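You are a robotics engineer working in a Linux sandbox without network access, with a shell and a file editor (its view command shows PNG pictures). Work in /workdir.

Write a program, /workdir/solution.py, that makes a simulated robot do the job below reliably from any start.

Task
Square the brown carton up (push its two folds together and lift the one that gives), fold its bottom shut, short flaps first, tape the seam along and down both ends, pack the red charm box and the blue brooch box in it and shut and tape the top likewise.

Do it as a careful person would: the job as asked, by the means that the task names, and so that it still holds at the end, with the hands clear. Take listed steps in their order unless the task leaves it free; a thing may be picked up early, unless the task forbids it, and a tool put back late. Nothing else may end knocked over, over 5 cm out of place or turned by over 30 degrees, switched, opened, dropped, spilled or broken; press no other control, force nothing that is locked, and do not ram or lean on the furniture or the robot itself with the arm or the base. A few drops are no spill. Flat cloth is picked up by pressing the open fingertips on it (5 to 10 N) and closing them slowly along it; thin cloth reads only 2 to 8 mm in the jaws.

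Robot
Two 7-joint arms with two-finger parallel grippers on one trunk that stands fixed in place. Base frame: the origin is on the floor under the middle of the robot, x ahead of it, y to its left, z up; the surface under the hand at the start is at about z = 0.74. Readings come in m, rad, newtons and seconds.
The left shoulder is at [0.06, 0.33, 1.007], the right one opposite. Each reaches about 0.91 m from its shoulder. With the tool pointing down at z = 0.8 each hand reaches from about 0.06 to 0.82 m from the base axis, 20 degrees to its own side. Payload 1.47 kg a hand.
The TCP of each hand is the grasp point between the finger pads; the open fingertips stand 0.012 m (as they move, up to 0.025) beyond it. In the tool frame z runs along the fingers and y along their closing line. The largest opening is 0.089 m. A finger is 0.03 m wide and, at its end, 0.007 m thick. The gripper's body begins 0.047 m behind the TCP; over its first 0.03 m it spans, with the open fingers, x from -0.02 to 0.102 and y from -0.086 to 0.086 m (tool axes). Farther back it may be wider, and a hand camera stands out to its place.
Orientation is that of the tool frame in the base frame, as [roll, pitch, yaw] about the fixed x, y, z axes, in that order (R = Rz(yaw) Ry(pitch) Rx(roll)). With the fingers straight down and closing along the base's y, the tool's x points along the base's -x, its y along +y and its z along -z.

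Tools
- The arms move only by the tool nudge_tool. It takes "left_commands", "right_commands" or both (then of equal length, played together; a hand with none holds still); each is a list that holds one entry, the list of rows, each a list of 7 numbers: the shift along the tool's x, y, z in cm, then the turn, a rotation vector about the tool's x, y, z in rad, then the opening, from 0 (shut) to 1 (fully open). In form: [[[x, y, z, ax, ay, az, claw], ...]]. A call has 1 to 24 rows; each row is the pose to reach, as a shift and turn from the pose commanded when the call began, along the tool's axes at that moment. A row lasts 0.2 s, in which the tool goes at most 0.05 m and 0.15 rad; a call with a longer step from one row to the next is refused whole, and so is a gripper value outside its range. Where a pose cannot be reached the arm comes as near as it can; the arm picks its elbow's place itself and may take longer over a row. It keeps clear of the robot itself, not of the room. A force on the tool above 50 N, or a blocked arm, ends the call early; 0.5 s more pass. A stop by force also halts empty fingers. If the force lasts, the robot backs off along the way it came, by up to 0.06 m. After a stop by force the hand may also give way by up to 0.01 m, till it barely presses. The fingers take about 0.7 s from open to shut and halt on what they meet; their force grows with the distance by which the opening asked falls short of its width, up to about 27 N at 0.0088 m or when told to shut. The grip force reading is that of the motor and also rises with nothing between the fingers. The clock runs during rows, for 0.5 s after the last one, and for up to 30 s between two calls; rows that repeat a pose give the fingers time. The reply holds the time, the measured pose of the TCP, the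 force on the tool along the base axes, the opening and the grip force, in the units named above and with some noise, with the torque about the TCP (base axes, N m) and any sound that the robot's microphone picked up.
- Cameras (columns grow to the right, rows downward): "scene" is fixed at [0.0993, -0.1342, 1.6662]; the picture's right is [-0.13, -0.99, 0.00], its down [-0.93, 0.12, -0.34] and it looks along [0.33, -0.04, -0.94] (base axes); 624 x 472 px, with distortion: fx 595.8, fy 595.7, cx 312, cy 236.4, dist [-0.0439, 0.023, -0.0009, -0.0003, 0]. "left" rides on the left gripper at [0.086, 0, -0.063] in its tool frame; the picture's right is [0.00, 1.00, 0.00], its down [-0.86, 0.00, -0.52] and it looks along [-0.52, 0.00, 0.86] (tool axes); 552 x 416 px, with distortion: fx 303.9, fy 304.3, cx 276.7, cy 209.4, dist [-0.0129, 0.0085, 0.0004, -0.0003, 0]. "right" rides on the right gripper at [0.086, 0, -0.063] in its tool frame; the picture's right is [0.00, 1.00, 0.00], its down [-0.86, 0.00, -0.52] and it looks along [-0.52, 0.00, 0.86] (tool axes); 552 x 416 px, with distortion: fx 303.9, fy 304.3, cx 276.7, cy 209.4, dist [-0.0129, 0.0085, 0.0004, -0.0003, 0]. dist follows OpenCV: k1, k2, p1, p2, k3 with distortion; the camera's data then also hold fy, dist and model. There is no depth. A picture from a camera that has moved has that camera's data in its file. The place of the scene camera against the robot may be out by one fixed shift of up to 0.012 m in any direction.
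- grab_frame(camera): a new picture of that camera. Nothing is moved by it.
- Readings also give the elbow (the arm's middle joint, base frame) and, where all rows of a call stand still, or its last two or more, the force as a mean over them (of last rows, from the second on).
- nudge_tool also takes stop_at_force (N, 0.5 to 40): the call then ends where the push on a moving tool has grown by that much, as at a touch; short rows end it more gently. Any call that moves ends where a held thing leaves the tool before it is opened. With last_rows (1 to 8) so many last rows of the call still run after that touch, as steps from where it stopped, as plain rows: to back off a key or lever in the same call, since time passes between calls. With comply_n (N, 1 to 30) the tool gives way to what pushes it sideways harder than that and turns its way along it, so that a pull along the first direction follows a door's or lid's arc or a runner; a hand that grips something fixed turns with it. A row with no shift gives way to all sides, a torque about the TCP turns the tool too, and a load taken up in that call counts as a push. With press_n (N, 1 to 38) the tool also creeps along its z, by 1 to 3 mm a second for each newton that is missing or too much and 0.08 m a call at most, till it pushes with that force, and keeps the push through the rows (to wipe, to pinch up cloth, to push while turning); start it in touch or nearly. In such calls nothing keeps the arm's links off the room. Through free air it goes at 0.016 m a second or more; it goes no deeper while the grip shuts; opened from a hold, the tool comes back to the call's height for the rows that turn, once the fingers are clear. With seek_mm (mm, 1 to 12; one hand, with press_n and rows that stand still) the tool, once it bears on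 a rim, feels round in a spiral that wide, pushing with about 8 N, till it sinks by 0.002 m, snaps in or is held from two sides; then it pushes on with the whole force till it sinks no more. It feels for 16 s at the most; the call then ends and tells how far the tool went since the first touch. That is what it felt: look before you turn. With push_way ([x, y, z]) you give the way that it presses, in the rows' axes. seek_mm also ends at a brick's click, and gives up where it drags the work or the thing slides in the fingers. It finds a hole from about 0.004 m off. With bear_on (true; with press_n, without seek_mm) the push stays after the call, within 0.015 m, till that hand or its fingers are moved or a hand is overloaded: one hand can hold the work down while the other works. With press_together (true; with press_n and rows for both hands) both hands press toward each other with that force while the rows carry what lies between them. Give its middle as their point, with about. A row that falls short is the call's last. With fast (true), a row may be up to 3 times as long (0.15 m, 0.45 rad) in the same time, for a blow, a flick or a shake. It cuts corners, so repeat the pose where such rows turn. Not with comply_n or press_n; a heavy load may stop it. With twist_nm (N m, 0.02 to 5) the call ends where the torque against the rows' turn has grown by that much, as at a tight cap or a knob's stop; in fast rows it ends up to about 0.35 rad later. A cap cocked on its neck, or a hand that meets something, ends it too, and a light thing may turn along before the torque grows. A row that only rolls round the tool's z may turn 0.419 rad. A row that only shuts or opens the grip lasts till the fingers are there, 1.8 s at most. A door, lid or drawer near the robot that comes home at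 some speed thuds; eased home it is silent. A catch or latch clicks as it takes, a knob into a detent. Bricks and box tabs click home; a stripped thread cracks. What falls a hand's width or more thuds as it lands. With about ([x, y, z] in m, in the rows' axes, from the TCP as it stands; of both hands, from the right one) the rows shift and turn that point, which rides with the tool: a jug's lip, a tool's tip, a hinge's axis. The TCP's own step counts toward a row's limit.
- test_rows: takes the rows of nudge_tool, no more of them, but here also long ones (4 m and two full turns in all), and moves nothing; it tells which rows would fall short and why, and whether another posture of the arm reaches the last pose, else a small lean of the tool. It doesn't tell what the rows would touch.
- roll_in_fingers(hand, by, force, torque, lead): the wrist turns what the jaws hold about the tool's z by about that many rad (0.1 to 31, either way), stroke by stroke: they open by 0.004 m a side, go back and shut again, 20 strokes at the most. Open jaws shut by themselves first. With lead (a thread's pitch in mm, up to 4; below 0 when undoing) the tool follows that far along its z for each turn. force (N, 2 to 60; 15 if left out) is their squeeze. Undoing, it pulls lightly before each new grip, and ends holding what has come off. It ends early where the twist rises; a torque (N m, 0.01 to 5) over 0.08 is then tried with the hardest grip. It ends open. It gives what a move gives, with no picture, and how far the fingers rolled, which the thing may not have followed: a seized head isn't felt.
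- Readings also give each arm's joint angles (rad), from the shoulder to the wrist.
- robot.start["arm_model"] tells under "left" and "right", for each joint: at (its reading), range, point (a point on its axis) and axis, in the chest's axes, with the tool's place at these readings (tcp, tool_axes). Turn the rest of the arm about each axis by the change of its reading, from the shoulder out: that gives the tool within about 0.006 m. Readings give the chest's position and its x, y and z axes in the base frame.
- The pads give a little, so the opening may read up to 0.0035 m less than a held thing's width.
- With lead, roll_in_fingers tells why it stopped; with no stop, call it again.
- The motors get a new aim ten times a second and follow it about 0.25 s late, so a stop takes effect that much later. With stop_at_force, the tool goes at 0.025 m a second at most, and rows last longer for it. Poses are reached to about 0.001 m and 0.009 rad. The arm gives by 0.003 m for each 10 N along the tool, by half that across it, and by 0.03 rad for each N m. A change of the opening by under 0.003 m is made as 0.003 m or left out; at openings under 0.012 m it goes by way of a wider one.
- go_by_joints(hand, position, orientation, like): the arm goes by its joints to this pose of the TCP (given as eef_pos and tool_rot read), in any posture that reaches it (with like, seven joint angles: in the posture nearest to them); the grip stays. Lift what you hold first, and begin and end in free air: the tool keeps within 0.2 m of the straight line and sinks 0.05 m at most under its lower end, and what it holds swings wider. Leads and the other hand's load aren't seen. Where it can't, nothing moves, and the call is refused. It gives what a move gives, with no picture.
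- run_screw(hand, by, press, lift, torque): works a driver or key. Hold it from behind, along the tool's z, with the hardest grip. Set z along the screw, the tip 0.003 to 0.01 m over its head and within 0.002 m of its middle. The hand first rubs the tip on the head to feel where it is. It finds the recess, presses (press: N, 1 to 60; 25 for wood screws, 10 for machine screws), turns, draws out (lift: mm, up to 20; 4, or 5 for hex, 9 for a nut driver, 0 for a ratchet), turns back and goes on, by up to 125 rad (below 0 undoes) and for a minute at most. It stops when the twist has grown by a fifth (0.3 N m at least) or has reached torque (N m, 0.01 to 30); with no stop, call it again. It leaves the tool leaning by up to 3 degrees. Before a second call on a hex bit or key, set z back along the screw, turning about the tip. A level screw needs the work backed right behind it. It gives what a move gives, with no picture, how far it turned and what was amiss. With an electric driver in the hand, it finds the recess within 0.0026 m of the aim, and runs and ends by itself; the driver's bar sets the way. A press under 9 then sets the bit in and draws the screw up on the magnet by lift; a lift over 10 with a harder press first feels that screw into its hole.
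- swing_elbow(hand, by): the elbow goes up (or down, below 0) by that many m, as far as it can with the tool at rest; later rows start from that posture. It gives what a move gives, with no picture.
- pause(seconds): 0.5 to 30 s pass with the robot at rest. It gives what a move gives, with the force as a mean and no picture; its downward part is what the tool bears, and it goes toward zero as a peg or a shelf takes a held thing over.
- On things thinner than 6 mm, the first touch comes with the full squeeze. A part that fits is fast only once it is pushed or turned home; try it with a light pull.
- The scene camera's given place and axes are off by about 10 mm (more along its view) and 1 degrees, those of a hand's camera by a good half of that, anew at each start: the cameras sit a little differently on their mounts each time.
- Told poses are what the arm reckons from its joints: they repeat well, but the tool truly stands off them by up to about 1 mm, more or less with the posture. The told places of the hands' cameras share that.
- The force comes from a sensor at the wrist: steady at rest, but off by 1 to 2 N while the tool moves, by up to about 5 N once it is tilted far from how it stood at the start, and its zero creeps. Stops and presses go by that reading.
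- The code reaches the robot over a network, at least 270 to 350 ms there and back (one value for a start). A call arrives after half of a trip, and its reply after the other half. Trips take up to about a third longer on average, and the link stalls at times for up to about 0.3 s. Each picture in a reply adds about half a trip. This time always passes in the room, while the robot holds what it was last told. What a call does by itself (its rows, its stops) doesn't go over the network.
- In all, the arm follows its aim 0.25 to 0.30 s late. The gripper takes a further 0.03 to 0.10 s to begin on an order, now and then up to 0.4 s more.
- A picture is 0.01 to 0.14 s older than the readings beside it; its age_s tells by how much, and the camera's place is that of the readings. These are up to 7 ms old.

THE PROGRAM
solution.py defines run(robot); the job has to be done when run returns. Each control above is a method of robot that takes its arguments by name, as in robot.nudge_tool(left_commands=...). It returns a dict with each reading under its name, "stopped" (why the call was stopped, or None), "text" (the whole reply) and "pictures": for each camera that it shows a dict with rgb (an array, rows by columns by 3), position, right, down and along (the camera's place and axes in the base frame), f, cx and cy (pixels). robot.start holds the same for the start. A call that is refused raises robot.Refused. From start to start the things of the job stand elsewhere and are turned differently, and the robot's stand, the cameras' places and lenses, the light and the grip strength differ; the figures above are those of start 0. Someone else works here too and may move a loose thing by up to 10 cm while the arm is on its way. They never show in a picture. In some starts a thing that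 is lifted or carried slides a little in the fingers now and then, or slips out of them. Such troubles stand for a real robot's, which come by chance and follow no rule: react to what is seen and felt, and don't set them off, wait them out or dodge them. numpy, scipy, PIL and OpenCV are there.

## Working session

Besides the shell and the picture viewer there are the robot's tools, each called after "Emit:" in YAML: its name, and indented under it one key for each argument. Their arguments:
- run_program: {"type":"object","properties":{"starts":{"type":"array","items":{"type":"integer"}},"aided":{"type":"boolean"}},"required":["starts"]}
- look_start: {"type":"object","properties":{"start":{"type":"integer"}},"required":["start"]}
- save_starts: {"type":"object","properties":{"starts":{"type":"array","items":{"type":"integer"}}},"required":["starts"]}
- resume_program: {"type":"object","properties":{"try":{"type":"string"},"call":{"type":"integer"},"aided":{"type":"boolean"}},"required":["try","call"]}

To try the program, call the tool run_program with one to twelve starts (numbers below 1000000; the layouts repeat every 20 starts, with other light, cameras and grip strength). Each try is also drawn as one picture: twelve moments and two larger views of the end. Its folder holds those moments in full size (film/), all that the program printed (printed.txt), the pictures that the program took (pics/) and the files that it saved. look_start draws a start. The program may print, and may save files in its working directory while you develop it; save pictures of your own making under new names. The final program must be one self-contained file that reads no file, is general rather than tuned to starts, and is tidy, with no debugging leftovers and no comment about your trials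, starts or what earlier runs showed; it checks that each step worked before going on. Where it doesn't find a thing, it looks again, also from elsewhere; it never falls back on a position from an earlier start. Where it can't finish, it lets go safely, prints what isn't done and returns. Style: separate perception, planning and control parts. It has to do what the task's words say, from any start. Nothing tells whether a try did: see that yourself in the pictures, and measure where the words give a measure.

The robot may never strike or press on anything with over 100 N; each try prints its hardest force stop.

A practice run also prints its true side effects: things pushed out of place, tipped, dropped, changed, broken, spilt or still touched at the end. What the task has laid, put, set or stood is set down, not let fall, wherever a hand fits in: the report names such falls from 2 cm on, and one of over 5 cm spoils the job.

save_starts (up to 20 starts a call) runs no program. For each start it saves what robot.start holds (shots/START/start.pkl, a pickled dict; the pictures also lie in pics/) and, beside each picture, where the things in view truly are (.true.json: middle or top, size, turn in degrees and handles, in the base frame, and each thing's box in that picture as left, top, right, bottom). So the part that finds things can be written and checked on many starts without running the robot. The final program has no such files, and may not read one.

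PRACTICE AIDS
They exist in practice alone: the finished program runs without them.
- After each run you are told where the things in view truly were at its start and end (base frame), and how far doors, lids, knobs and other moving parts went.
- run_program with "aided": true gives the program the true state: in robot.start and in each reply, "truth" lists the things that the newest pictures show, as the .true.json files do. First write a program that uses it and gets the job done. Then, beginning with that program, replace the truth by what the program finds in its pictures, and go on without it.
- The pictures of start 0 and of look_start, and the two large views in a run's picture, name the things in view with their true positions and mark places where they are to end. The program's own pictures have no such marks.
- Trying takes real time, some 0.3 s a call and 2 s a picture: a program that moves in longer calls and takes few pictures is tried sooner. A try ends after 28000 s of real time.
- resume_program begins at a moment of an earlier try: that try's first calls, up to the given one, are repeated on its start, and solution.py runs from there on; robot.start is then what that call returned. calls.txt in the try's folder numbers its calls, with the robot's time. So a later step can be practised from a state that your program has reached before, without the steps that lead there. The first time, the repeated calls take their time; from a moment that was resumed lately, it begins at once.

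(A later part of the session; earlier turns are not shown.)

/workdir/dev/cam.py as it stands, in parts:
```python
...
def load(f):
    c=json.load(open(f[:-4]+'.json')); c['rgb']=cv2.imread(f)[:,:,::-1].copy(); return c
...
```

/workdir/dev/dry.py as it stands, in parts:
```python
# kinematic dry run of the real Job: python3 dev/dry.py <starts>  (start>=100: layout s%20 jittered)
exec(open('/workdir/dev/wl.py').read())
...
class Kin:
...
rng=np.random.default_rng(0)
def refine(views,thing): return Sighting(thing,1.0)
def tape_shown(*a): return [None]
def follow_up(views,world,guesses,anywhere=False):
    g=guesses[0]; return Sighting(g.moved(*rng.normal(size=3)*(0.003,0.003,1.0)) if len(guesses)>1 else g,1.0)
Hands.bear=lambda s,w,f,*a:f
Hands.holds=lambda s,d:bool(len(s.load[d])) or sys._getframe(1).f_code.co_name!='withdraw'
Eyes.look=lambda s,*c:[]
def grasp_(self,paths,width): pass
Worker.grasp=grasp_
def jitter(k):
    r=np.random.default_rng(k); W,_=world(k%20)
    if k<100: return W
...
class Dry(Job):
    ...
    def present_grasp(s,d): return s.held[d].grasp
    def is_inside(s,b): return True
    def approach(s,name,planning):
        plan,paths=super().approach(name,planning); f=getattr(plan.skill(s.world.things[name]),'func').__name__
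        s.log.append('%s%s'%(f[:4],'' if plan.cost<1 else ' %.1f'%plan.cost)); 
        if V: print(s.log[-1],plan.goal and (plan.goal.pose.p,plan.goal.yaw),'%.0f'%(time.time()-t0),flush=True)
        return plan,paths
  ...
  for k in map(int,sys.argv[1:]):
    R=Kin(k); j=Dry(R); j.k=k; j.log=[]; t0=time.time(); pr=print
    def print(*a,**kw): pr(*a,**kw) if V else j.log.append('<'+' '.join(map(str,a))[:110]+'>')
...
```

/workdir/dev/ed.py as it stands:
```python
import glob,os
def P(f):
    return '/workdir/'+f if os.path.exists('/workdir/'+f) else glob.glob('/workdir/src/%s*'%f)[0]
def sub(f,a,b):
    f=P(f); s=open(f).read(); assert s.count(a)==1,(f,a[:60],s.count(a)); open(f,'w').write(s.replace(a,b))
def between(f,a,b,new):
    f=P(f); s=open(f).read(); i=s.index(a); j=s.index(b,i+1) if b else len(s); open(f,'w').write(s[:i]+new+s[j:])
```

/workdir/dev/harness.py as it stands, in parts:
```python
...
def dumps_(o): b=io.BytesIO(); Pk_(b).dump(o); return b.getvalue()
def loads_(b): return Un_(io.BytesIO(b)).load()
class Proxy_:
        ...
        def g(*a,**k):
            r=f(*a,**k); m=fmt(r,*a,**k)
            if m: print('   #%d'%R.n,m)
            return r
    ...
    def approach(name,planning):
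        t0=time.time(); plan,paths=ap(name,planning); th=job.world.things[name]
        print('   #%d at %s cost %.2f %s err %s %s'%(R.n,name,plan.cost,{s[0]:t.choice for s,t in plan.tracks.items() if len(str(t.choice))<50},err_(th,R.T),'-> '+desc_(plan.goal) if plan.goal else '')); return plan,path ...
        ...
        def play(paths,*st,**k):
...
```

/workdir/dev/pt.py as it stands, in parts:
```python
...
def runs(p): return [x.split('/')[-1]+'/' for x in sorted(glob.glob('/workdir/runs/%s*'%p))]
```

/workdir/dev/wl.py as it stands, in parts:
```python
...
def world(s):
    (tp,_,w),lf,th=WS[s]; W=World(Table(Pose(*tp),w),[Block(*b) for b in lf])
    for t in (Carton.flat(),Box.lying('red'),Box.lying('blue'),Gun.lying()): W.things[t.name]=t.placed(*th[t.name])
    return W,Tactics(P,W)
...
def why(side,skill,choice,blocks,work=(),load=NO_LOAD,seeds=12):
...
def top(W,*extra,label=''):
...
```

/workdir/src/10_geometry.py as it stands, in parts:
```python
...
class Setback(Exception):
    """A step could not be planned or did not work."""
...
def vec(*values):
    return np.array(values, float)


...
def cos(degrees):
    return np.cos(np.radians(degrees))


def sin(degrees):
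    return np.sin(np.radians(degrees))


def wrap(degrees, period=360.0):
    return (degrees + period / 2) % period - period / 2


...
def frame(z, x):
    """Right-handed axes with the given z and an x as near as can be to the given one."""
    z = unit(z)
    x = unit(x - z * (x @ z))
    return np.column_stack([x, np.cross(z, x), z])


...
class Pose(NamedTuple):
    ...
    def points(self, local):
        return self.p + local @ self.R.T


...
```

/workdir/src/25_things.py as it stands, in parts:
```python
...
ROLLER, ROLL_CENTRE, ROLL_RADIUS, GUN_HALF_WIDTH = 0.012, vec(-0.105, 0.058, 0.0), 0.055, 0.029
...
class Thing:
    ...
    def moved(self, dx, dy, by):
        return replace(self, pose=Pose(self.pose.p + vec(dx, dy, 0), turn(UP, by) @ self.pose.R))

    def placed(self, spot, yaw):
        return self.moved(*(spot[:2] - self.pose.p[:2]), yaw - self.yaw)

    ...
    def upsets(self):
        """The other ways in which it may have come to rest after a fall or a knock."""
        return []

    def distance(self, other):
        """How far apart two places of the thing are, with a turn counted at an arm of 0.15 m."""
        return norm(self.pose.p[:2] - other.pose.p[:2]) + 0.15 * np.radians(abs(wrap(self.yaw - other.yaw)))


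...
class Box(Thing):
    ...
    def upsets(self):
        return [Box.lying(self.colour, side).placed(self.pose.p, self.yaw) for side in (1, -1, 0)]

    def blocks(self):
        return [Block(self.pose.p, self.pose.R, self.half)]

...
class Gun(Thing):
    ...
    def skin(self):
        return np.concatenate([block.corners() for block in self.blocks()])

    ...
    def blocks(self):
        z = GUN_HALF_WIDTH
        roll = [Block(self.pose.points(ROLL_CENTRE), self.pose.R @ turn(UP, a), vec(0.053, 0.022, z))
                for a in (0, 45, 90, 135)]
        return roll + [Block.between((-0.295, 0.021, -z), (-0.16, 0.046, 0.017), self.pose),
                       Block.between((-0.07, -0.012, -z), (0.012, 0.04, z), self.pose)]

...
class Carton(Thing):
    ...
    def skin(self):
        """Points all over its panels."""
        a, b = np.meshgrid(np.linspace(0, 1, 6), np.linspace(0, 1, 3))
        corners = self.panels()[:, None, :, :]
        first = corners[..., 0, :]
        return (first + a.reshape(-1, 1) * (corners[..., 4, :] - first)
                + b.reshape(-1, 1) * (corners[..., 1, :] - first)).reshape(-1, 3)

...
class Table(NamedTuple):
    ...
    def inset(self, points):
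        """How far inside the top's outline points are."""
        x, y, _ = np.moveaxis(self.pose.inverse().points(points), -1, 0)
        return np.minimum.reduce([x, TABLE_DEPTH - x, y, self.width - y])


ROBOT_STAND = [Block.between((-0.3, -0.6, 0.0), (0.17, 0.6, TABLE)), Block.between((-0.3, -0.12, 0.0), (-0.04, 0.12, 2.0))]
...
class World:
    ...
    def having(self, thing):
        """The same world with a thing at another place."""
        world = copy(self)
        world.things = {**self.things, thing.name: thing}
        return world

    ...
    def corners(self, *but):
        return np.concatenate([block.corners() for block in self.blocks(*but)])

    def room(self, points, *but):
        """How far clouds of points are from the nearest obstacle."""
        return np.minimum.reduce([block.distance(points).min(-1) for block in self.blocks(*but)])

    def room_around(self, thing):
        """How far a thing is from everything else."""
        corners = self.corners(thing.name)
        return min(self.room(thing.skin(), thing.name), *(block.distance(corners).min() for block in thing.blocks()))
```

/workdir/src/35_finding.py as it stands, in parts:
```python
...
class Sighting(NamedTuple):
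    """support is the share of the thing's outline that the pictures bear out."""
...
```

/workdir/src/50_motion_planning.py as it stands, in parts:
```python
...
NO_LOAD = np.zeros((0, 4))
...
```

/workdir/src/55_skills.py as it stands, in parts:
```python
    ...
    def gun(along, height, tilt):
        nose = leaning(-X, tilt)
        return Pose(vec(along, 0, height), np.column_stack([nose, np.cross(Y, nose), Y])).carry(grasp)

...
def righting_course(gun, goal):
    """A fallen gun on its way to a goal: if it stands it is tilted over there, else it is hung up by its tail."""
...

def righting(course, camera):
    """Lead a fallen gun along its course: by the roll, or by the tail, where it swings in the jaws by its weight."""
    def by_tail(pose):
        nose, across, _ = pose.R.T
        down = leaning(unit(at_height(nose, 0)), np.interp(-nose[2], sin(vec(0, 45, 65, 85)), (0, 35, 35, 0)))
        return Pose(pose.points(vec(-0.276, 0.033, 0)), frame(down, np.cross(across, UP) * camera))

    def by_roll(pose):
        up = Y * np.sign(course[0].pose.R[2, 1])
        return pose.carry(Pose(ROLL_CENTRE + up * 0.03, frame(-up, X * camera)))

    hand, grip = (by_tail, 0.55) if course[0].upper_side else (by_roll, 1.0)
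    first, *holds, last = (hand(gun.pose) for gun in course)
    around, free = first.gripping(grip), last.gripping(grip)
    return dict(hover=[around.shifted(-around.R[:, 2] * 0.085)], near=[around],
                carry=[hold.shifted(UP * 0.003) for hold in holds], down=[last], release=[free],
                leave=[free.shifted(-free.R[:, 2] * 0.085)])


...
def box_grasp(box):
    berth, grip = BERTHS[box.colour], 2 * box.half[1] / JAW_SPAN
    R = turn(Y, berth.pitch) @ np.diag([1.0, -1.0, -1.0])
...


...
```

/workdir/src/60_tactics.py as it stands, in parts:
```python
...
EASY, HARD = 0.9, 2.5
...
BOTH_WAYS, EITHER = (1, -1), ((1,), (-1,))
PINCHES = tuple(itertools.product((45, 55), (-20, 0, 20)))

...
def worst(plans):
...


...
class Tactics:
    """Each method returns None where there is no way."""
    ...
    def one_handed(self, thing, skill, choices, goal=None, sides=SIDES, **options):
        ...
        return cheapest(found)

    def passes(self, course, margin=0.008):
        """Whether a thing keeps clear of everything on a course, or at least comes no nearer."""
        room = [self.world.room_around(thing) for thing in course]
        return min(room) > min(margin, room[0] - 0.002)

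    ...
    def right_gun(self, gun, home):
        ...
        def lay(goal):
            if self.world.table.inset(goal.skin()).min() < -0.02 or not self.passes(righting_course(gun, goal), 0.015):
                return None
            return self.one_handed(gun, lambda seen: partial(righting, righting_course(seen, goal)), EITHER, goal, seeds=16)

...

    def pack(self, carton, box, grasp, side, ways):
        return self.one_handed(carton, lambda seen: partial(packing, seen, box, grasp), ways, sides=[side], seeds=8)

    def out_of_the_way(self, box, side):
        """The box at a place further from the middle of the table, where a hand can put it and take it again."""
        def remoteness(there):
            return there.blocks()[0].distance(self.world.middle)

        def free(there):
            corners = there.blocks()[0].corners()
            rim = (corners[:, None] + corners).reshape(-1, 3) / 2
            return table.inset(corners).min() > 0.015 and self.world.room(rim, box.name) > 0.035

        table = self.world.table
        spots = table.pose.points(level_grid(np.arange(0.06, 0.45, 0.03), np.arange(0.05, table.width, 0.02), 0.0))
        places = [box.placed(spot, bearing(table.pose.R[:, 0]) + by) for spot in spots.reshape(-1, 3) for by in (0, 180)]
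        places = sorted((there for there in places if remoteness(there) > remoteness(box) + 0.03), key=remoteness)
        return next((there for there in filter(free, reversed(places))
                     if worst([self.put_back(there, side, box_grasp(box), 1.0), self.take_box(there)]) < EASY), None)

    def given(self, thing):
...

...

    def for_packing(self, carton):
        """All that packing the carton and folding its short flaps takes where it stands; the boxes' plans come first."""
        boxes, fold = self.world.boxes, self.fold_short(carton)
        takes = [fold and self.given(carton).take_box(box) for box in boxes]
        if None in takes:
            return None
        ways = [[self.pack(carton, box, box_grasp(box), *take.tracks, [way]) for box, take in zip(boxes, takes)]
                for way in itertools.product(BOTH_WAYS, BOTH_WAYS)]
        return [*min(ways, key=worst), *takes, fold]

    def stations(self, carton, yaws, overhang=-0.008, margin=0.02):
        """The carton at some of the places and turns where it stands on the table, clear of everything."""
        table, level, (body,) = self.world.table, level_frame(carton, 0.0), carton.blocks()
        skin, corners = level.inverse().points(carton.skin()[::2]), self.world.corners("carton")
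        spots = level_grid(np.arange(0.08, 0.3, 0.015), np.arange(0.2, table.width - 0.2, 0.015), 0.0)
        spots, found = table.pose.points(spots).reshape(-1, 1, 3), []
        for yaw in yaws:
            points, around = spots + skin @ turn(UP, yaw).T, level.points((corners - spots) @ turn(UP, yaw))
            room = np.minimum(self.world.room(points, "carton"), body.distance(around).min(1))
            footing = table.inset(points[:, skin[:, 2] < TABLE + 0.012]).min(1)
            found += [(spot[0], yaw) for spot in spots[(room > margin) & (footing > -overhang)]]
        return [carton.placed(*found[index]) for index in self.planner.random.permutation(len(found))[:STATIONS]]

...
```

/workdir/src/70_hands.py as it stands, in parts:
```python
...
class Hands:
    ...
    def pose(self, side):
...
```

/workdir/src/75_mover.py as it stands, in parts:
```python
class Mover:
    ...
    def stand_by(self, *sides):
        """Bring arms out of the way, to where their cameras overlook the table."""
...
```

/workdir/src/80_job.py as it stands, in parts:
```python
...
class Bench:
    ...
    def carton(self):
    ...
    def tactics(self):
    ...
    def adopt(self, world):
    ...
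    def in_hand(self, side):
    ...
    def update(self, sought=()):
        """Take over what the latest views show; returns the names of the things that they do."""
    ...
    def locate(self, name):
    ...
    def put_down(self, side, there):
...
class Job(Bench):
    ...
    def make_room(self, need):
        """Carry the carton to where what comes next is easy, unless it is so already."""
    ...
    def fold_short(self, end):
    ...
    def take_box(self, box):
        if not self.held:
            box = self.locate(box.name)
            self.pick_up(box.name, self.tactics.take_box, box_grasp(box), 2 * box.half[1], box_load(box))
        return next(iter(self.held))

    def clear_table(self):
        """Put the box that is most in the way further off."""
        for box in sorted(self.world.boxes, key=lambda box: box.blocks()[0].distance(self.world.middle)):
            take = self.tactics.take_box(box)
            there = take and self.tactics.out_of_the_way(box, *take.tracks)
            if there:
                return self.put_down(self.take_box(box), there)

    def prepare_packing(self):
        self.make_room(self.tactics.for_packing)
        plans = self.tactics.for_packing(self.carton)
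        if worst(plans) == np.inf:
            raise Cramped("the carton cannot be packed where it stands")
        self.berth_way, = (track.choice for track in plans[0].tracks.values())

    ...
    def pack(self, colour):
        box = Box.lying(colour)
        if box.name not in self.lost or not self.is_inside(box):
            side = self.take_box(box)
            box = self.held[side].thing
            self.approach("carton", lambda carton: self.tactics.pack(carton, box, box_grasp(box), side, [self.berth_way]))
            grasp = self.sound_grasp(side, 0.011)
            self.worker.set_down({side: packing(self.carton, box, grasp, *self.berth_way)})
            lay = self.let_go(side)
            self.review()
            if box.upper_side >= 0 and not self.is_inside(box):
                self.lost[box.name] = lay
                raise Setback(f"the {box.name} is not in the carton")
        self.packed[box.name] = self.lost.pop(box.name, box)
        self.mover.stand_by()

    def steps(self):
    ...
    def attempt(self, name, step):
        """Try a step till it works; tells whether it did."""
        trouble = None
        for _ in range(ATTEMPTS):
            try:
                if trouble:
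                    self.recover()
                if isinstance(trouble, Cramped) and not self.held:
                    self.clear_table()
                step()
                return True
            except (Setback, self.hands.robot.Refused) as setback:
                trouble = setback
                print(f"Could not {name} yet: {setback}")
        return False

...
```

Emit:
resume_program:
  try: "064_start44"
  call: 511
  aided: true

```text
start 44: the program ran to its end; ended at 1384 s after 287 calls; force stops 0; side effects: blue brooch box was let fall 5 cm into its place; picture: runs/067_start44/film.png
truly, at the start (base frame, m): brown carton middle [0.495, -0.067, 0.742], turned 13.0 degrees; red charm box middle [0.659, 0.211, 0.755], turned -99.0 degrees; brown carton inside top [0.505, -0.111, 0.818], turned 13.0 degrees; blue brooch box middle [0.507, 0.159, 0.757], turned -141.0 degrees; brown carton left bottom flap middle [0.485, -0.157, 0.748], turned to 0.0 degrees (shut 90.0, open 0.0); brown carton left wall middle [0.466, -0.074, 0.748], turned to 2.0 degrees (shut 90.0, open 0.0); brown carton front bottom flap middle [0.515, -0.154, 0.742], turned to 0.0 degrees (shut 90.0, open 0.0); brown carton left top flap middle [0.447, 0.009, 0.748], turned to 0.0 degrees (shut 90.0, open 0.0); brown carton front top flap middle [0.475, 0.019, 0.742], turned to 0.0 degrees (shut 90.0, open 0.0); brown carton back bottom flap middle [0.661, -0.12, 0.751], turned to 0.0 degrees (shut 90.0, open 0.0); brown carton back wall middle [0.641, -0.033, 0.751], turned to 178.0 degrees (shut 90.0, open 0.0); red tape gun middle [0.591, -0.352, 0.769], turned 9.0 degrees; brown carton back top flap middle [0.621, 0.053, 0.751], turned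 to 0.0 degrees (shut 90.0, open 0.0)
truly, at the end (base frame, m): brown carton middle [0.445, -0.049, 0.792], turned 58.0 degrees; red charm box middle [0.485, -0.114, 0.762], turned -172.0 degrees; brown carton inside top [0.51, -0.09, 0.748], turned 58.0 degrees; blue brooch box middle [0.485, 0.09, 0.757], turned -89.0 degrees; brown carton left top flap middle [0.455, -0.177, 0.877], turned to 0.5 degrees (shut 90.0, open 0.0); brown carton right top flap middle [0.569, 0.003, 0.877], turned to -0.0 degrees (shut 90.0, open 0.0); brown carton front top flap middle [0.446, -0.049, 0.881], turned to 0.4 degrees (shut 90.0, open 0.0); brown carton back top flap middle [0.578, -0.126, 0.881], turned to -0.2 degrees (shut 90.0, open 0.0); brown carton left wall middle [0.455, -0.178, 0.792], turned to 87.6 degrees (shut 90.0, open 0.0)
truly, parts that move: brown carton left bottom flap turns from 90 (shut) to 0 (open) degrees: 0 at the start, 0 to 89.9 on the way, 89.9 at the end; brown carton left wall turns from 90 (shut) to 0 (open) degrees: 2 at the start, 2 to 87.6 on the way, 87.6 at the end; brown carton front bottom flap turns from 90 (shut) to 0 (open) degrees: 0 at the start, 0 to 90.2 on the way, 90.2 at the end; brown carton left top flap turns from 90 (shut) to 0 (open) degrees: 0 at the start, 0 to 0.5 on the way, 0.5 at the end; brown carton front top flap turns from 90 (shut) to 0 (open) degrees: 0 at the start, 0 to 0.4 on the way, 0.4 at the end; brown carton back bottom flap turns from 90 (shut) to 0 (open) degrees: 0 at the start, 0 to 90.2 on the way, 90.2 at the end; brown carton back wall turns from 90 (shut) to 0 (open) degrees: 178 at the start, 92.4 to 178 on the way, 92.4 at the end; brown carton back top flap turns from 90 (shut) to 0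 (open) degrees: 0 at the start, -0.2 to 0 on the way, -0.2 at the end
FAIL stopped in row 7 (left hand): the held thing left the tool; the commanded pose is now the measured one
FAIL stopped in row 7 (left hand): the held thing left the tool; the commanded pose is now the measured one
FAIL the hands have no room at the blue box
Could not pack the blue box yet: the hands have no room at the blue box
Could not pack the blue box yet: the hands have no room at the blue box
Could not pack the blue box yet: the hands have no room at the blue box
Could not pack the blue box yet: the hands have no room at the blue box
Could not pack the blue box yet: the hands have no room at the blue box
end #798 t=1372 real 709
```

```bash
cd /workdir; grep -v "bear\|see [0-9]\|^low.*None\|changed by as" runs/067*/log.txt | cut -c1-140 | head -60; grep -A4 "^\[12" runs/067*/log.txt | cut -c1-140
```

```text
   #518 at blue box cost 0.35 {'l': (1,)} err 2,-1,0/0.2 
   #523 nudge_tool stopped in row 7 (left hand): the held thing left the tool; the comman
FAIL stopped in row 7 (left hand): the held thing left the tool; the commanded pose is now the measured one
   #534 at blue box cost 0.35 {'l': (1,)} err 3,-2,0/0.0 
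   #552 see blue box s0.97 err 3,0,0/0.1 up [0. 0. 1.] at [0.466 0.104] 178
TOPPLED 552 75 {'centre': [0.463, 0.104, 0.757], 'yaw': -92.0, 'tilt': 0} 1 [0.466 0.104 0.757] 178.07723721502865
   #558 at blue box cost 0.32 {'l': (-1,)} err -1,1,0/-0.1 
   #563 nudge_tool stopped in row 7 (left hand): the held thing left the tool; the comman
FAIL stopped in row 7 (left hand): the held thing left the tool; the commanded pose is now the measured one
   #571 see blue box s0.98 err 2,-0,0/-0.5 up [0. 0. 1.] at [0.464 0.105] 177
   #577 at blue box cost 0.28 {'l': (-1,)} err -1,-0,0/-0.5 
   #594 see blue box s0.94 err 3,0,0/0.0 up [0. 0. 1.] at [0.475 0.095] 173
TOPPLED 594 81 {'centre': [0.472, 0.095, 0.757], 'yaw': -97.0, 'tilt': 0} 1 [0.475 0.095 0.757] 173.03029505467913
   #600 at blue box cost 0.67 {'l': (-1,)} err -1,1,0/-0.4 
   #617 see blue box s0.96 err 2,-1,0/-1.1 up [0. 0. 1.] at [0.487 0.089] 180
TOPPLED 617 84 {'centre': [0.485, 0.09, 0.757], 'yaw': -89.0, 'tilt': 0} 1 [0.487 0.089 0.757] 179.86455154141657
FAIL the hands have no room at the blue box
   #626 at red box cost 0.27 {'l': (1,)} err 2,1,0/-0.1 
   #632 nudge_tool stopped in row 7 (left hand): the held thing left the tool; the comman
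low -0.02516388751823595 stopped in row 7 (left hand): the held thing left the tool; the commanded pose is now the measured one
   #643 see red box s1.00 err 3,-0,0/-0.6 up [0. 0. 1.] at [0.651 0.187] -3
TOPPLED 643 72 {'centre': [0.648, 0.187, 0.755], 'yaw': -92.0, 'tilt': 0} 1 [0.651 0.187 0.755] -2.646245031618615
   #648 at red box cost 0.30 {'l': (1,)} err 2,1,0/-0.2 
   #665 see red box s1.00 err 3,-0,0/-0.7 up [0. 0. 1.] at [0.64  0.145] -2
TOPPLED 665 75 {'centre': [0.637, 0.145, 0.755], 'yaw': -91.0, 'tilt': 0} 1 [0.64  0.145 0.755] -1.667804127915177
   #670 at red box cost 0.34 {'l': (1,)} err 1,0,0/-0.5 
   #687 see red box s1.00 err 3,0,0/-0.4 up [0. 0. 1.] at [0.642 0.142] -0
TOPPLED 687 78 {'centre': [0.639, 0.142, 0.755], 'yaw': -90.0, 'tilt': 0} 1 [0.642 0.142 0.755] -0.3621354084136085
   #692 at red box cost 0.35 {'l': (1,)} err 1,0,0/-0.2 
   #709 see red box s1.00 err 3,-0,0/0.4 up [0. 0. 1.] at [0.642 0.141] -2
TOPPLED 709 81 {'centre': [0.639, 0.141, 0.755], 'yaw': -92.0, 'tilt': 0} 1 [0.642 0.141 0.755] -1.5726452948836251
   #714 at red box cost 0.35 {'l': (1,)} err 1,0,0/0.5 
   #731 see red box s1.00 err 3,-0,0/-0.0 up [0. 0. 1.] at [0.643 0.137] -3
TOPPLED 731 84 {'centre': [0.64, 0.137, 0.755], 'yaw': -93.0, 'tilt': 0} 1 [0.643 0.137 0.755] -3.02670481241972
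   #736 at red box cost 0.34 {'l': (1,)} err 2,0,0/0.0 
   #753 see red box s1.00 err 2,-1,0/0.3 up [0. 0. 1.] at [0.635 0.133] -12
TOPPLED 753 87 {'centre': [0.633, 0.134, 0.755], 'yaw': -102.0, 'tilt': 0} 1 [0.635 0.133 0.755] -11.670383744669216
[10] pack the red box #753 t=1317 real 592 cpu 11
   #758 at red box cost 0.29 {'l': (1,)} err 1,-0,0/0.2 
   #769 at carton cost 0.54 {'l': (-1, 1)} err 2,1,2/-0.6 
   #770 held red box s1.00 d [-2. -0. -1.] [-0.  -0.6  0. ] err 0,1,1/-0.3
[11] pack the blue box #783 t=1372 real 688 cpu 12
Could not pack the blue box yet: the hands have no room at the blue box
Could not pack the blue box yet: the hands have no room at the blue box
Could not pack the blue box yet: the hands have no room at the blue box
Could not pack the blue box yet: the hands have no room at the blue box
Could not pack the blue box yet: the hands have no room at the blue box
end #798 t=1372 real 709
```

```bash
cd /workdir; export OMP_NUM_THREADS=1 OPENBLAS_NUM_THREADS=1; cat > /tmp/e.py <<'EOF'
exec(open('/workdir/dev/ed.py').read())
between('60','    def for_packing(self, carton):','    def stations(','''    def for_packing(self, carton, ways):
        """All that packing the carton and folding its short flaps takes where it stands; the boxes' plans come first."""
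        boxes, fold = self.world.boxes, self.fold_short(carton)
        takes = [fold and self.given(carton).take_box(box) for box in boxes]
        if None in takes:
            return None
        packs = [[self.pack(carton, box, *take.tracks, way) for box, take in zip(boxes, takes)] for way in ways]
        return [*min(packs, key=worst), *takes, fold]

''')
between('60','    def pack(self, carton, box, grasp, side, ways):','    def out_of_the_way(','''    def pack(self, carton, box, side, way):
        return self.one_handed(carton, lambda seen: partial(packing, seen, box, box_grasp(box)), [way],
                               sides=[side], seeds=8)

''')
sub('80',"self.tactics.pack(carton, box, box_grasp(box), side, [self.berth_way])","self.tactics.pack(carton, box, side, self.berth_way)")
between('80','    def clear_table(self):','        if worst(plans) == np.inf:','''    def make_way(self):
        """Put down what is held, or else put the box that is most in the way further off."""
        for side, held in self.held.items():
            return self.put_down(side, held.thing)
        for box in sorted(self.world.boxes, key=lambda box: box.blocks()[0].distance(self.world.middle)):
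            take = self.tactics.take_box(box)
            there = take and self.tactics.out_of_the_way(box, *take.tracks)
            if there:
                return self.put_down(self.take_box(box), there)

    def for_packing(self, carton):
        return self.tactics.for_packing(carton, [self.berth_way] if self.packed else BERTH_WAYS)

    def prepare_packing(self):
        self.make_room(self.for_packing)
        plans = self.for_packing(self.carton)
''')
sub('60',"PINCHES = tuple(","BERTH_WAYS = tuple(itertools.product(BOTH_WAYS, BOTH_WAYS))\nPINCHES = tuple(")
sub('80','''                if isinstance(trouble, Cramped) and not self.held:
                    self.clear_table()''','''                if isinstance(trouble, Cramped):
                    self.make_way()''')
sub('80','''            side = self.take_box(box)
            box = self.held''','''            if not self.held:
                self.locate(box.name)
                if worst(self.tactics.for_packing(self.carton, [self.berth_way])) > HARD:
                    self.prepare_packing()
            side = self.take_box(box)
            box = self.held''')
# dry-run fault injection
sub('dev/dry.py','''    g=guesses[0]; return''','''    g=guesses[0]
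    if g.name in TRUE: return Sighting(TRUE.pop(g.name),1.0)
    return''')
sub('dev/dry.py',"def refine(views,thing): return Sighting(thing,1.0)","TRUE={}; F=os.environ.get('F')\ndef refine(views,thing): return Sighting(thing,0.0 if thing.name in TRUE else 1.0)")
sub('dev/dry.py',"    def is_inside(s,b): return True\n",'''    def is_inside(s,b): return b.name not in s.lost and b.name not in s.world.things
    def scatter(s,th,spread,upset):
        W=s.world
        for i in range(2000):
            t=th.upsets()[s.r.choice(len(th.upsets()),p=[.6,.2,.2] if isinstance(th,Box) else [.4,.3,.15,.15])] if upset else th
            t=t.moved(*s.r.normal(size=3)*(spread*(1+i/100),spread*(1+i/100),40 if upset else 10))
            c=np.concatenate([b.corners() for b in t.blocks()]); c=np.concatenate([(c[:,None]*a+c*(1-a)).reshape(-1,3) for a in (0,.17,.33,.5)])
            if W.room(c,t.name)>0.002 and W.table.inset(c).min()>-0.01: return t
    def fault(s,kind,name):
        key=(kind,name,len(s.packed))
        if not F or kind not in F or ('b' if 'box' in name else 'g' if 'gun' in name else 'c') not in F or key in s.done: return False
        s.done.add(key); return True
    def drop(s,d):
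        th=s.held[d].thing; now=s.in_hand(d); u=s.r.uniform(); t=s.scatter(th.placed(th.pose.p*(1-u)+s.carton.pose.p*u,th.yaw+u*wrap(now.yaw-th.yaw)),0.04,True)
        TRUE[th.name]=t; s.hands.load[d]=NO_LOAD; s.log.append('DROP%d'%t.upper_side); s.last=(copy(s.world).having(t),); raise Setback('')
    def sound_grasp(s,d,lee):
        if s.fault('d',s.held[d].thing.name): s.drop(d)
        return super().sound_grasp(d,lee)
''')
sub('dev/dry.py',"        plan,paths=super().approach(name,planning);","        if name in s.world.things and s.fault('m',name): TRUE[name]=s.scatter(s.world.things[name],0.045,False); s.log.append('MOVE'); s.last=(s.world.having(TRUE[name]),)\n        plan,paths=super().approach(name,planning);")
sub('dev/dry.py',"j.k=k; j.log=[];","j.k=k; j.log=[]; j.done=set(); j.r=np.random.default_rng(k+1000*int(os.environ.get('S',0)));")
sub('dev/dry.py',"Worker.grasp=grasp_\n","Worker.grasp=grasp_\nWorker.square=lambda s,p:s.play(p,'down','pop','rise','pin','overfold','back','leave')\n")
EOF
python3 /tmp/e.py; cat > dev/faults.py <<'EOF'
# faults.py F step0 step1 seeds runs...  : dry-run with injected drops (d) / moves (m) of boxes (b) / gun (g) from saved states
import os,sys; os.environ['F']=sys.argv[1]; A=sys.argv[2:]
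exec(open('/workdir/dev/dry.py').read().split("if __name__")[0]); exec(open('/workdir/dev/harness.py').read().split('def angles_')[0])
pr=print; ims=[]; bad=[]
for r in sum([sorted(glob.glob('/workdir/runs/%s*'%a)) for a in A[3:]],[]):
  for seed in range(*map(int,A[2].split(':'))):
    f=r+'/state_%02d.pkl'%int(A[0])
    if not os.path.exists(f): continue
    S=loads_(open(f,'rb').read()); k=int(r.split('start')[1]); j=Dry(Kin(k)); j.log=[]; j.done=set(); j.r=np.random.default_rng(k+1000*seed); TRUE.clear()
    vars(j).update({a:b for a,b in S['job'].items() if a in vars(j)}); j.adopt(j.world); j.mover.blocks=lambda:ROBOT_STAND; j.mover.stand_by(); j.adopt(j.world); t0=time.time()
    def print(*a): j.log.append('<'+str(a[0]).split(': ')[-1][:50]+'>')
    try: ok=all(j.attempt(*st) for st in j.steps()[int(A[0]):int(A[1])])
    except Exception: ok=False; j.log.append(traceback.format_exc()[-500:])
    print=pr
    if ok and not V: print('ok%.0f'%(time.time()-t0),end=' ',flush=True); continue
    print('\n',k,seed,ok,'%.0fs'%(time.time()-t0),*[x for x,y in zip(j.log,[0]+j.log) if x!=y and x!='<>'],flush=True)
    if not ok: ims.append(top(j.world,label='%d/%d'%(k,seed))); bad.append((k,seed,j.world,j.homes))
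while len(ims)%4: ims.append(ims[0]*0+255)
if ims: cv2.imwrite('/workdir/view/f_%s.png'%sys.argv[1],np.vstack([np.hstack(ims[i:i+4]) for i in range(0,len(ims),4)])[...,::-1])
open('/tmp/bad_%s.pkl'%sys.argv[1],'wb').write(dumps_(bad))
EOF
(timeout 560 python3 dev/faults.py db 10 12 0:2 062 > /tmp/f1.txt 2>&1 &); timeout 560 python3 dev/faults.py mb 10 12 0:2 062 > /tmp/f2.txt 2>&1; sleep 5; cat /tmp/f1.txt; echo; echo; cat /tmp/f2.txt
```

```text
ok1 ok1 ok1 ok1 ok1 ok1 ok1 ok1 ok1 ok1 ok1 ok1 ok1 ok1 ok1 ok1 ok1 ok1 ok1 ok1 ok1 ok1 ok1 ok1 


 42 0 False 137s MOVE <the hands have no room at the red box> MOVE box_ <the hands have no room at the carton> box_ <the hands have no room at the carton>
ok7 ok1 ok1 ok1 ok1 ok1 ok1 ok1 ok1 ok1 ok1 ok1 ok1 ok1 ok1 ok1 ok1 ok1 ok1 ok6 ok8 ok16 ok10 
```

```bash
cd /workdir; export OMP_NUM_THREADS=1 OPENBLAS_NUM_THREADS=1; V=1 python3 dev/faults.py db 10 12 0:1 062_start42 2>&1 | tail -8; grep -n "sound_grasp\|present_grasp" dev/dry.py | cut -c1-100
```

```text
  File "<string>", line 2691, in attempt
  File "<string>", line 2657, in pack
  File "<string>", line 2618, in take_box
  File "<string>", line 2438, in pick_up
  File "<string>", line 2423, in close_in
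  File "<string>", line 70, in approach
TypeError: print() got an unexpected keyword argument 'flush'

47:    def present_grasp(s,d): return s.held[d].grasp
63:    def sound_grasp(s,d,lee):
65:        return super().sound_grasp(d,lee)
```

View /workdir/view/f_mb.png

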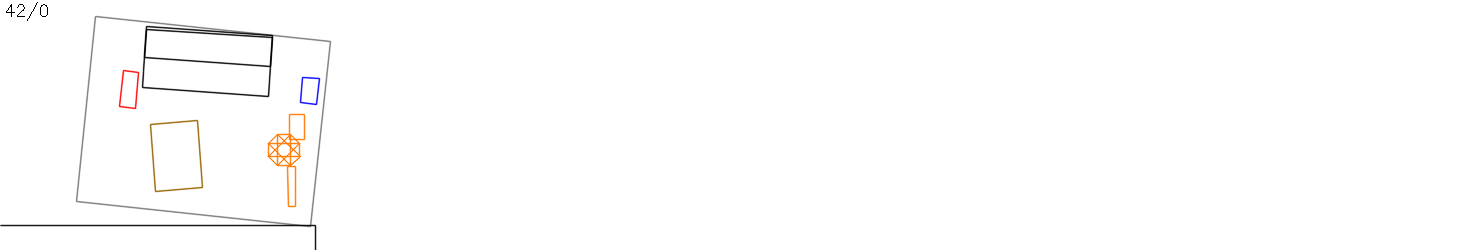

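```bash
cd /workdir; export OMP_NUM_THREADS=1 OPENBLAS_NUM_THREADS=1; sed -i "s/if ok and not V:/if ok and not os.environ.get('L'):/" dev/faults.py; L=1 python3 dev/faults.py db 10 12 0:2 062_start42 2>&1 | tail -8
```

```text
 42 0 True 1s box_ pack DROP0 pack box_ pack DROP1 pack

 42 1 True 1s box_ pack DROP1 pack box_ pack DROP0 pack
```

```bash
cd /workdir; export OMP_NUM_THREADS=1 OPENBLAS_NUM_THREADS=1; sed -i "s/s.hands.load\[d\]=NO_LOAD; s.log/s.lost[th.name]=s.let_go(d); s.log/" dev/dry.py; (timeout 570 python3 dev/faults.py db 10 12 0:2 062 > /tmp/f1.txt 2>&1 &); timeout 570 python3 dev/faults.py dg 5 8 0:2 062 > /tmp/f2.txt 2>&1; sleep 2; cat /tmp/f1.txt; echo; echo; cat /tmp/f2.txt
```

```text
ok10 ok14 ok7 ok7 ok6 ok10 ok8 ok1 ok16 ok16 ok7 ok9 ok1 ok15 ok15 ok1 ok1 ok16 


 42 0 False 16s gun_ 1.7 TAPE 1.4 DROP-1 TAPE 1.4 <the hands have no room at the tape gun> box_ TAPE 1.4 <the hands have no room at the tape gun> TAPE 1.4 <the hands have no room at the tape gun> TAPE 1.4 <the hands have no room at the tape gun>

 42 1 False 18s gun_ 1.7 TAPE 1.4 DROP-1 TAPE 1.4 <the hands have no room at the tape gun> box_ TAPE 1.4 <the hands have no room at the tape gun> TAPE 1.4 <the hands have no room at the tape gun> TAPE 1.4 <the hands have no room at the tape gun>
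ok1 ok1 
 45 0 False 24s gun_ TAPE 1.3 DROP-1 TAPE 1.3 <the hands have no room at the tape gun> box_ TAPE 1.3 <the hands have no room at the tape gun> box_ TAPE 1.3 <the hands have no room at the tape gun> TAPE 1.3 <the hands have no room at the tape gun>
ok2 ok2 ok4 ok2 ok2 
 48 0 False 14s gun_ 2.0 TAPE 0.9 DROP-1 TAPE 0.9 <the hands have no room at the tape gun> box_ TAPE 0.9 <the hands have no room at the tape gun> box_ TAPE 0.9 <the hands have no room at the tape gun> TAPE 0.9 <the hands have no room at the tape gun>

 48 1 False 13s gun_ 2.0 TAPE 0.9 DROP-1 TAPE 0.9 <the hands have no room at the tape gun> box_ TAPE 0.9 <the hands have no room at the tape gun> box_ TAPE 0.9 <the hands have no room at the tape gun> TAPE 0.9 <the hands have no room at the tape gun>
ok1 ok1 ok1 ok6 ok1 
 53 1 False 15s gun_ 1.3 TAPE 1.1 DROP-1 TAPE 1.1 <the hands have no room at the tape gun> box_ TAPE 1.1 <the hands have no room at the tape gun> box_ TAPE 1.1 <the hands have no room at the tape gun> TAPE 1.1 <the hands have no room at the tape gun>
ok1 
 55 1 False 17s gun_ TAPE 1.4 DROP-1 TAPE 1.4 <the hands have no room at the tape gun> box_ TAPE 1.4 <the hands have no room at the tape gun> box_ TAPE 1.4 <the hands have no room at the tape gun> TAPE 1.4 <the hands have no room at the tape gun>

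 60 0 False 17s gun_ 1.2 TAPE 2.1 DROP-1 TAPE 2.1 <the hands have no room at the tape gun> box_ TAPE 2.1 <the hands have no room at the tape gun> box_ TAPE 2.1 <the hands have no room at the tape gun> TAPE 2.1 <the hands have no room at the tape gun>
ok2 ok1 ok1 
```

View /workdir/view/f_dg.png

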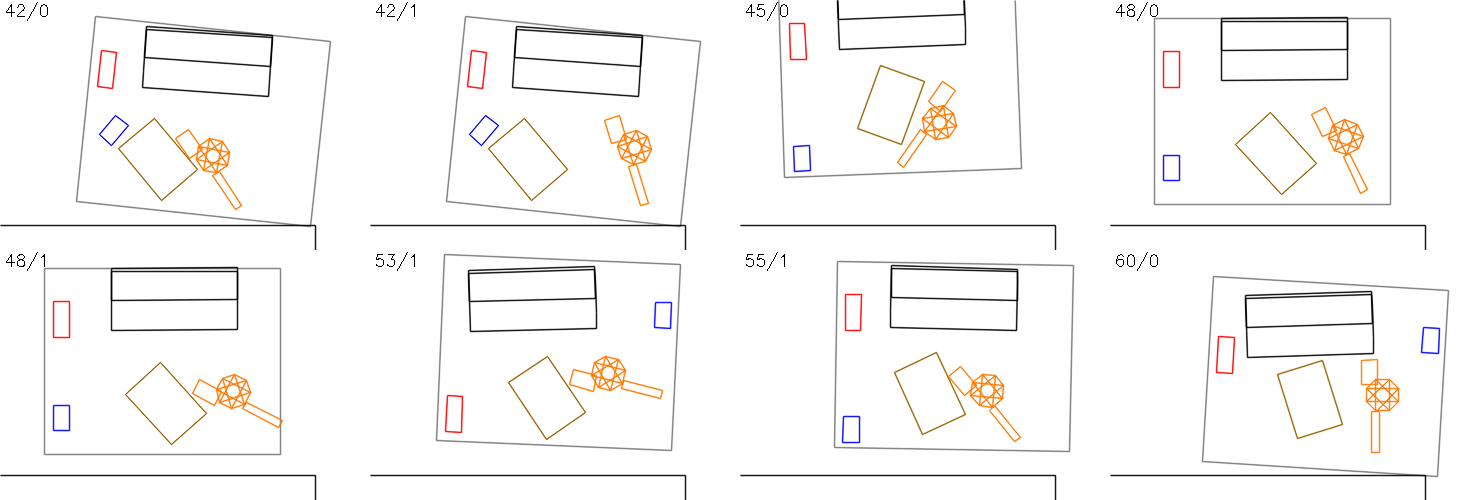

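```bash
cd /workdir; export OMP_NUM_THREADS=1 OPENBLAS_NUM_THREADS=1; cat > /tmp/g.py <<'EOF'
exec(open('/workdir/dev/wl.py').read()); exec(open('/workdir/dev/harness.py').read().split('def angles_')[0])
for k,seed,W,homes in loads_(open('/tmp/bad_dg.pkl','rb').read()):
    T=Tactics(P,W); gun=W.things['tape gun']; home=homes['tape gun']
    shifts = sorted(itertools.product(np.linspace(-0.2, 0.08, 8), np.linspace(-0.12, 0.12, 7)), key=norm)
    G=[home.moved(*s,by) for s in shifts for by in (0,25,-25)]; G1=[g for g in G if W.table.inset(g.skin()).min()>-0.02]; G2=[g for g in G1 if T.passes(righting_course(gun,g),0.015)]
    print(k,seed,len(G),len(G1),len(G2),(np.array([W.room_around(t) for t in righting_course(gun,home)])*1000).astype(int))
    for g in G2[:1]:
        for c in EITHER: why('right',partial(righting,righting_course(gun,g)),c,W.blocks('tape gun'),gun.blocks())
EOF
python3 /tmp/g.py
```

```text
42 0 168 60 0 [  3   3   2   1  -1   0   2  67 102  69  43  57  46  73  79  87  91  63]
42 1 168 60 30 [ 65  74  78  83 104 150 153 113  76  52  46  57  46  73  79  87  91  63]
right (1,) room 0.064@near/15 stretch 0.22-0.60 IK lost at 1 near 0.0 [-0.58 -0.33  0.    3.07  0.    0.4   2.26]
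right (-1,) room 0.064@near/13 stretch 0.22-0.60 IK lost at 1 near 0.0 [-0.58 -0.33  0.    3.07  0.    0.4  -0.88]
45 0 168 60 28 [25 33 23 22 23 16 16 37 65 81 58 54 39 55 64 73 78 80]
right (1,) room 0.001@near/1 stretch 0.36-0.73 IK lost at 12 carry 0.0351 [-0.06  1.09 -0.93  0.1   0.91  1.99 -0.27]
right (-1,) room 0.001@near/1 stretch 0.36-0.73 IK lost at 12 carry 0.0348 [-0.05  1.09 -0.93  0.11  0.9   1.99  2.87]
48 0 168 55 18 [ 73  73  71  68  63  57  57 101  88  55  33  27  25  27  38  51  56  58]
right (1,) room 0.066@near/6 stretch 0.22-0.63 IK lost at 2 carry 0.0 [-0.01 -0.79 -0.44  3.08 -0.24  0.66  2.52]
right (-1,) room 0.066@near/6 stretch 0.22-0.63 IK lost at 2 carry 0.0 [-0.   -0.8  -0.45  3.08 -0.25  0.66 -0.61]
48 1 168 55 0 [  9   5   6  10  21  39  39  80 105  73  40  27  25  27  38  51  56  58]
53 1 168 60 0 [  7   1   2   9  30  65  65 113 101  80  25  -2 -12 -11   0  13  25  33]
55 1 168 57 0 [ 3  1  1  4 11 24 24 79 91 56 39 41 31 59 68 74 78 79]
60 0 168 59 14 [ 21  26  35  41  60  82  82  89  90  71  37  -2 -13  -9   2  15  27  35]
right (1,) room 0.027@release/13 stretch 0.21-0.58 IK lost at 1 near 0.0 [-0.43 -0.35 -0.06  3.09 -0.05  0.4   2.7 ]
right (-1,) room 0.027@release/15 stretch 0.21-0.58 IK lost at 1 near 0.0 [-0.44 -0.35 -0.04  3.09 -0.04  0.4  -0.45]
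```

```bash
cd /workdir; for r in $(grep -l "thud" runs/0[45]*/log.txt runs/06[0-2]*/log.txt 2>/dev/null); do echo $r; grep -B3 -A4 "left the tool.*thud\|heard: thud" $r | grep -v "bear" | cut -c1-135 | head -9; done 2>/dev/null | head -60
```

```text
runs/051_start2/log.txt
[5] take the tape gun #223 t=454 real 549 cpu 49
   #230 at tape gun cost 1.65 {} err -1,2,0/0.9 
[6] tape the bottom #233 t=474 real 568 cpu 49
   #234 go_by_joints stopped (right hand): the held thing left the tool; the commanded pose heard: thud
Could not tape the bottom yet: the right arm did not get through: stopped (right hand): the held thing left the tool; the commanded pos
   #243 see 440,-173,-153 sk87 90,90,49,57 s0.93 err -1,-1,1/1.6 | sk87 B89,89,52,46 @410,-101
   #243 see tape gun s0.36 err 6,-8,-17/-17.0
   #246 see 440,-173,-153 sk87 90,90,48,57 s0.94 err -1,-1,1/1.5 | sk87 B89,89,52,46 @410,-101
runs/052_start15/log.txt
   #100 nudge_tool stopped in row 1 (right hand): the held thing left the tool; the comma
   #102 nudge_tool stopped in row 3 (right hand): the held thing left the tool; the comma
   #104 nudge_tool  heard: thud
   #114 see 493,-24,-103 sk38  s0.95 err -1,-2,-0/-0.1 | sk38  @507,35
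   #114 see red box s0.92 err 2,1,0/-5.8
   #114 see blue box s0.00 err 95,-144,740/-80.0
Could not square the carton up yet: the hands have no room at the carton
runs/058_start28/log.txt
   #87 see 455,-60,-105 sk2  s0.98 err 0,1,-0/-0.3 | sk2  @475,11
   #97 at carton cost 0.59 {'l': (-1, 1), 'r': (1, 1)} err -0,1,-0/-0.4 
   #101 last carton s0.74 d3
   #106 nudge_tool  heard: thud
   #116 see 500,118,-105 sk27  s0.90 err -0,-0,-0/-0.3 | sk27  @518,182
   #116 see red box s0.00 err -5,0,0/-4.9 up [0. 0. 1.] at [0.655 0.278] -20
   #116 see blue box s0.00 err 31,-117,740/-49.6 up [0. 0. 1.] at [0.429 0.218] -147
Could not square the carton up yet: the carton is not square
runs/058_start35/log.txt
   #85 see 450,-249,-105 sk2  s0.96 err -2,-0,-0/-0.8 | sk2  @471,-176
   #94 at carton cost 0.54 {'l': (-1, 1), 'r': (1, 1)} err -2,-1,-0/-1.0 
   #98 last carton s0.73 d2
   #103 nudge_tool  heard: thud
   #112 see 485,-71,-103 sk25  s0.96 err -0,-1,-0/0.0 | sk25  @501,-4
   #112 see red box s0.60 err -12,-12,0/22.1 up [0. 0. 1.] at [0.663 0.06 ] -37
   #112 see blue box s0.00 err 107,-188,740/-55.5 up [0. 0. 1.] at [0.405 0.051] 91
Could not square the carton up yet: the carton is not square
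runs/062_start42/log.txt
   #387 see 400,-138,4 sk88 3,2,3,4 s0.81 err 1,-1,2/0.3 | sk87 B90,90,90,90 @391,-61
[10] pack the red box #387 t=703 real 1221 cpu 70
   #392 at red box cost 0.80 {'l': (1,)} err 0,-1,0/-0.1 
   #400 go_by_joints stopped (left hand): the held thing left the tool; the commanded pose  heard: thud
Could not pack the red box yet: the left arm did not get through: stopped (left hand): the held thing left the tool; the commanded pose
   #407 see 400,-138,4 sk88 3,2,4,5 s0.80 err 1,-1,2/0.1 | sk87 B90,90,90,90 @391,-61
   #407 see red box s0.84 err 1,-0,0/-1.2 up [0. 0. 1.] at [0.669 0.09 ] -42
   #413 at red box cost 0.39 {'l': (1,)} err 1,-1,0/-0.3 
```

```bash
cd /workdir; grep -B3 -A4 "^Could" runs/062_start61/log.txt | cut -c1-140; grep -B3 "^Could not pack" runs/05[0-2]*/log.txt runs/047*/log.txt| cut -c1-150 | head -20
```

```text
   #225 see tape gun s0.55 err 0,-1,0/1.4 up [0. 0. 1.] at [ 0.805 -0.517] 13
[6] tape the bottom #227 t=420 real 650 cpu 38
   #230 go_by_joints stopped (right hand): the held thing left the tool; the commanded pose
Could not tape the bottom yet: the right arm did not get through: stopped (right hand): the held thing left the tool; the commanded pose is 
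   #238 see 580,-96,-24 sk87 90,90,56,45 s0.94 err -0,0,1/0.0 | sk88 B88,89,45,52 @546,-165
   #238 see tape gun s0.89 err 1,2,0/0.5 up [0. 0. 1.] at [ 0.892 -0.485] -19
   #244 at tape gun cost 0.47 {'r': ()} err -1,2,0/0.6 
   #247 see tape gun s0.53 err -1,-0,0/1.8 up [0. 0. 1.] at [ 0.892 -0.484] -17
runs/051_start10/log.txt-   #432 see 509,-119,-119 sk87 2,5,3,1 s0.94 err 0,2,2/0.2 | sk87 B90,90,90,90 @578,-155
runs/051_start10/log.txt-[11] pack the blue box #432 t=789 real 1002 cpu 52
runs/051_start10/log.txt-   #436 at blue box cost 0.32 {'l': (-1,)} err 0,-1,0/0.1 
runs/051_start10/log.txt:Could not pack the blue box yet: the grip did not take hold
--
runs/052_start18/log.txt-[10] pack the red box #381 t=750 real 1046 cpu 51
runs/052_start18/log.txt-   #387 at red box cost 0.36 {'l': (-1,)} err -0,-0,0/-0.4 
runs/052_start18/log.txt-   #390 nudge_tool stopped in row 7 (left hand): the held thing left the tool; the comman
runs/052_start18/log.txt:Could not pack the red box yet: stopped in row 7 (left hand): the held thing left the tool; the commanded pose is now the mea
--
runs/052_start23/log.txt-   #374 see 469,-179,73 sk87 1,4,1,4 s0.80 err 0,1,2/-0.5 | sk88 B90,90,90,90 @394,-162
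runs/052_start23/log.txt-[10] pack the red box #374 t=736 real 1035 cpu 75
runs/052_start23/log.txt-   #379 at red box cost 0.43 {'l': (1,)} err -2,0,0/0.0 
runs/052_start23/log.txt:Could not pack the red box yet: the grip did not take hold
--
runs/047_start3/log.txt-   #464 at carton cost 0.71 {'l': (-1, 1)} err 6,-1,2/-0.4 
runs/047_start3/log.txt-   #465 held blue box s0.69 d [-13.   1.   2.] [-0.  -6.9  0.1] err -8,-2,2/-1.7
runs/047_start3/log.txt-   #468 nudge_tool stopped in row 9 (left hand): the force on the tool changed by as much
runs/047_start3/log.txt:Could not pack the blue box yet: an arm fell short of its aim
```

```bash
cd /workdir; export OMP_NUM_THREADS=1 OPENBLAS_NUM_THREADS=1; cat > /tmp/e.py <<'EOF'
exec(open('/workdir/dev/ed.py').read())
sub('55',"def righting(course, camera):","def righting(course, camera, lean):")
sub('55',"sin(vec(0, 45, 65, 85)), (0, 35, 35, 0)))","sin(vec(0, 45, 65, 85)), (lean, 35, 35, 0)))")
sub('55',"frame(-up, X * camera)))","frame(X * sin(lean) - up * cos(lean), X * camera)))")
sub('60',"return min(room) > min(margin, room[0] - 0.002)","return min(room) > min(margin, room[0] - margin / 3)")
between('60',"            if self.world.table.inset(goal.skin()).min() < -0.02","        shifts = sorted(",'''            if self.world.table.inset(goal.pose.points(ROLL_CENTRE)) > 0.06 and self.passes(righting_course(gun, goal), 0.015):
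                return self.one_handed(gun, lambda seen: partial(righting, righting_course(seen, goal)),
                                       list(itertools.product(BOTH_WAYS, (0, -20, 20))), goal, seeds=10)
            return None

''')
EOF
python3 /tmp/e.py; (timeout 570 python3 dev/faults.py dg 14 17 2:4 062 > /tmp/f1.txt 2>&1 &); timeout 570 python3 dev/faults.py dg 5 8 0:2 062 > /tmp/f2.txt 2>&1; sleep 45; cut -c1-120 /tmp/f1.txt; echo; echo; cut -c1-120 /tmp/f2.txt
```

```text
ok3 ok3 ok2 
 44 3 False 28s gun_ TAPE 1.0 DROP-1 TAPE 1.0 <the hands have no room at the tape gun> TAPE 1.0 <the hands have no room 
ok1 ok3 
 46 2 False 19s gun_ 1.4 TAPE 1.2 DROP0 TAPE 1.2 <the hands have no room at the tape gun> TAPE 1.2 <the hands have no ro
ok2 ok1 ok2 ok1 ok1 ok2 ok1 ok1 
 52 3 False 17s gun_ 1.6 TAPE 1.0 DROP0 TAPE 1.0 <the hands have no room at the tape gun> TAPE 1.0 <the hands have no ro
ok1 ok1 ok1 ok1 ok1 ok2 ok1 ok4 



 42 0 False 35s gun_ 1.7 TAPE 1.4 DROP-1 TAPE 1.4 <the hands have no room at the tape gun> box_ TAPE 1.4 <the hands have
ok2 ok1 ok1 ok2 ok1 ok2 ok3 ok1 ok2 ok2 ok2 ok1 ok1 ok1 ok1 ok1 
 53 1 False 21s gun_ 1.3 TAPE 1.1 DROP-1 TAPE 1.1 <the hands have no room at the tape gun> box_ TAPE 1.1 <the hands have
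ok1 ok1 ok2 ok2 ok1 ok1 
```

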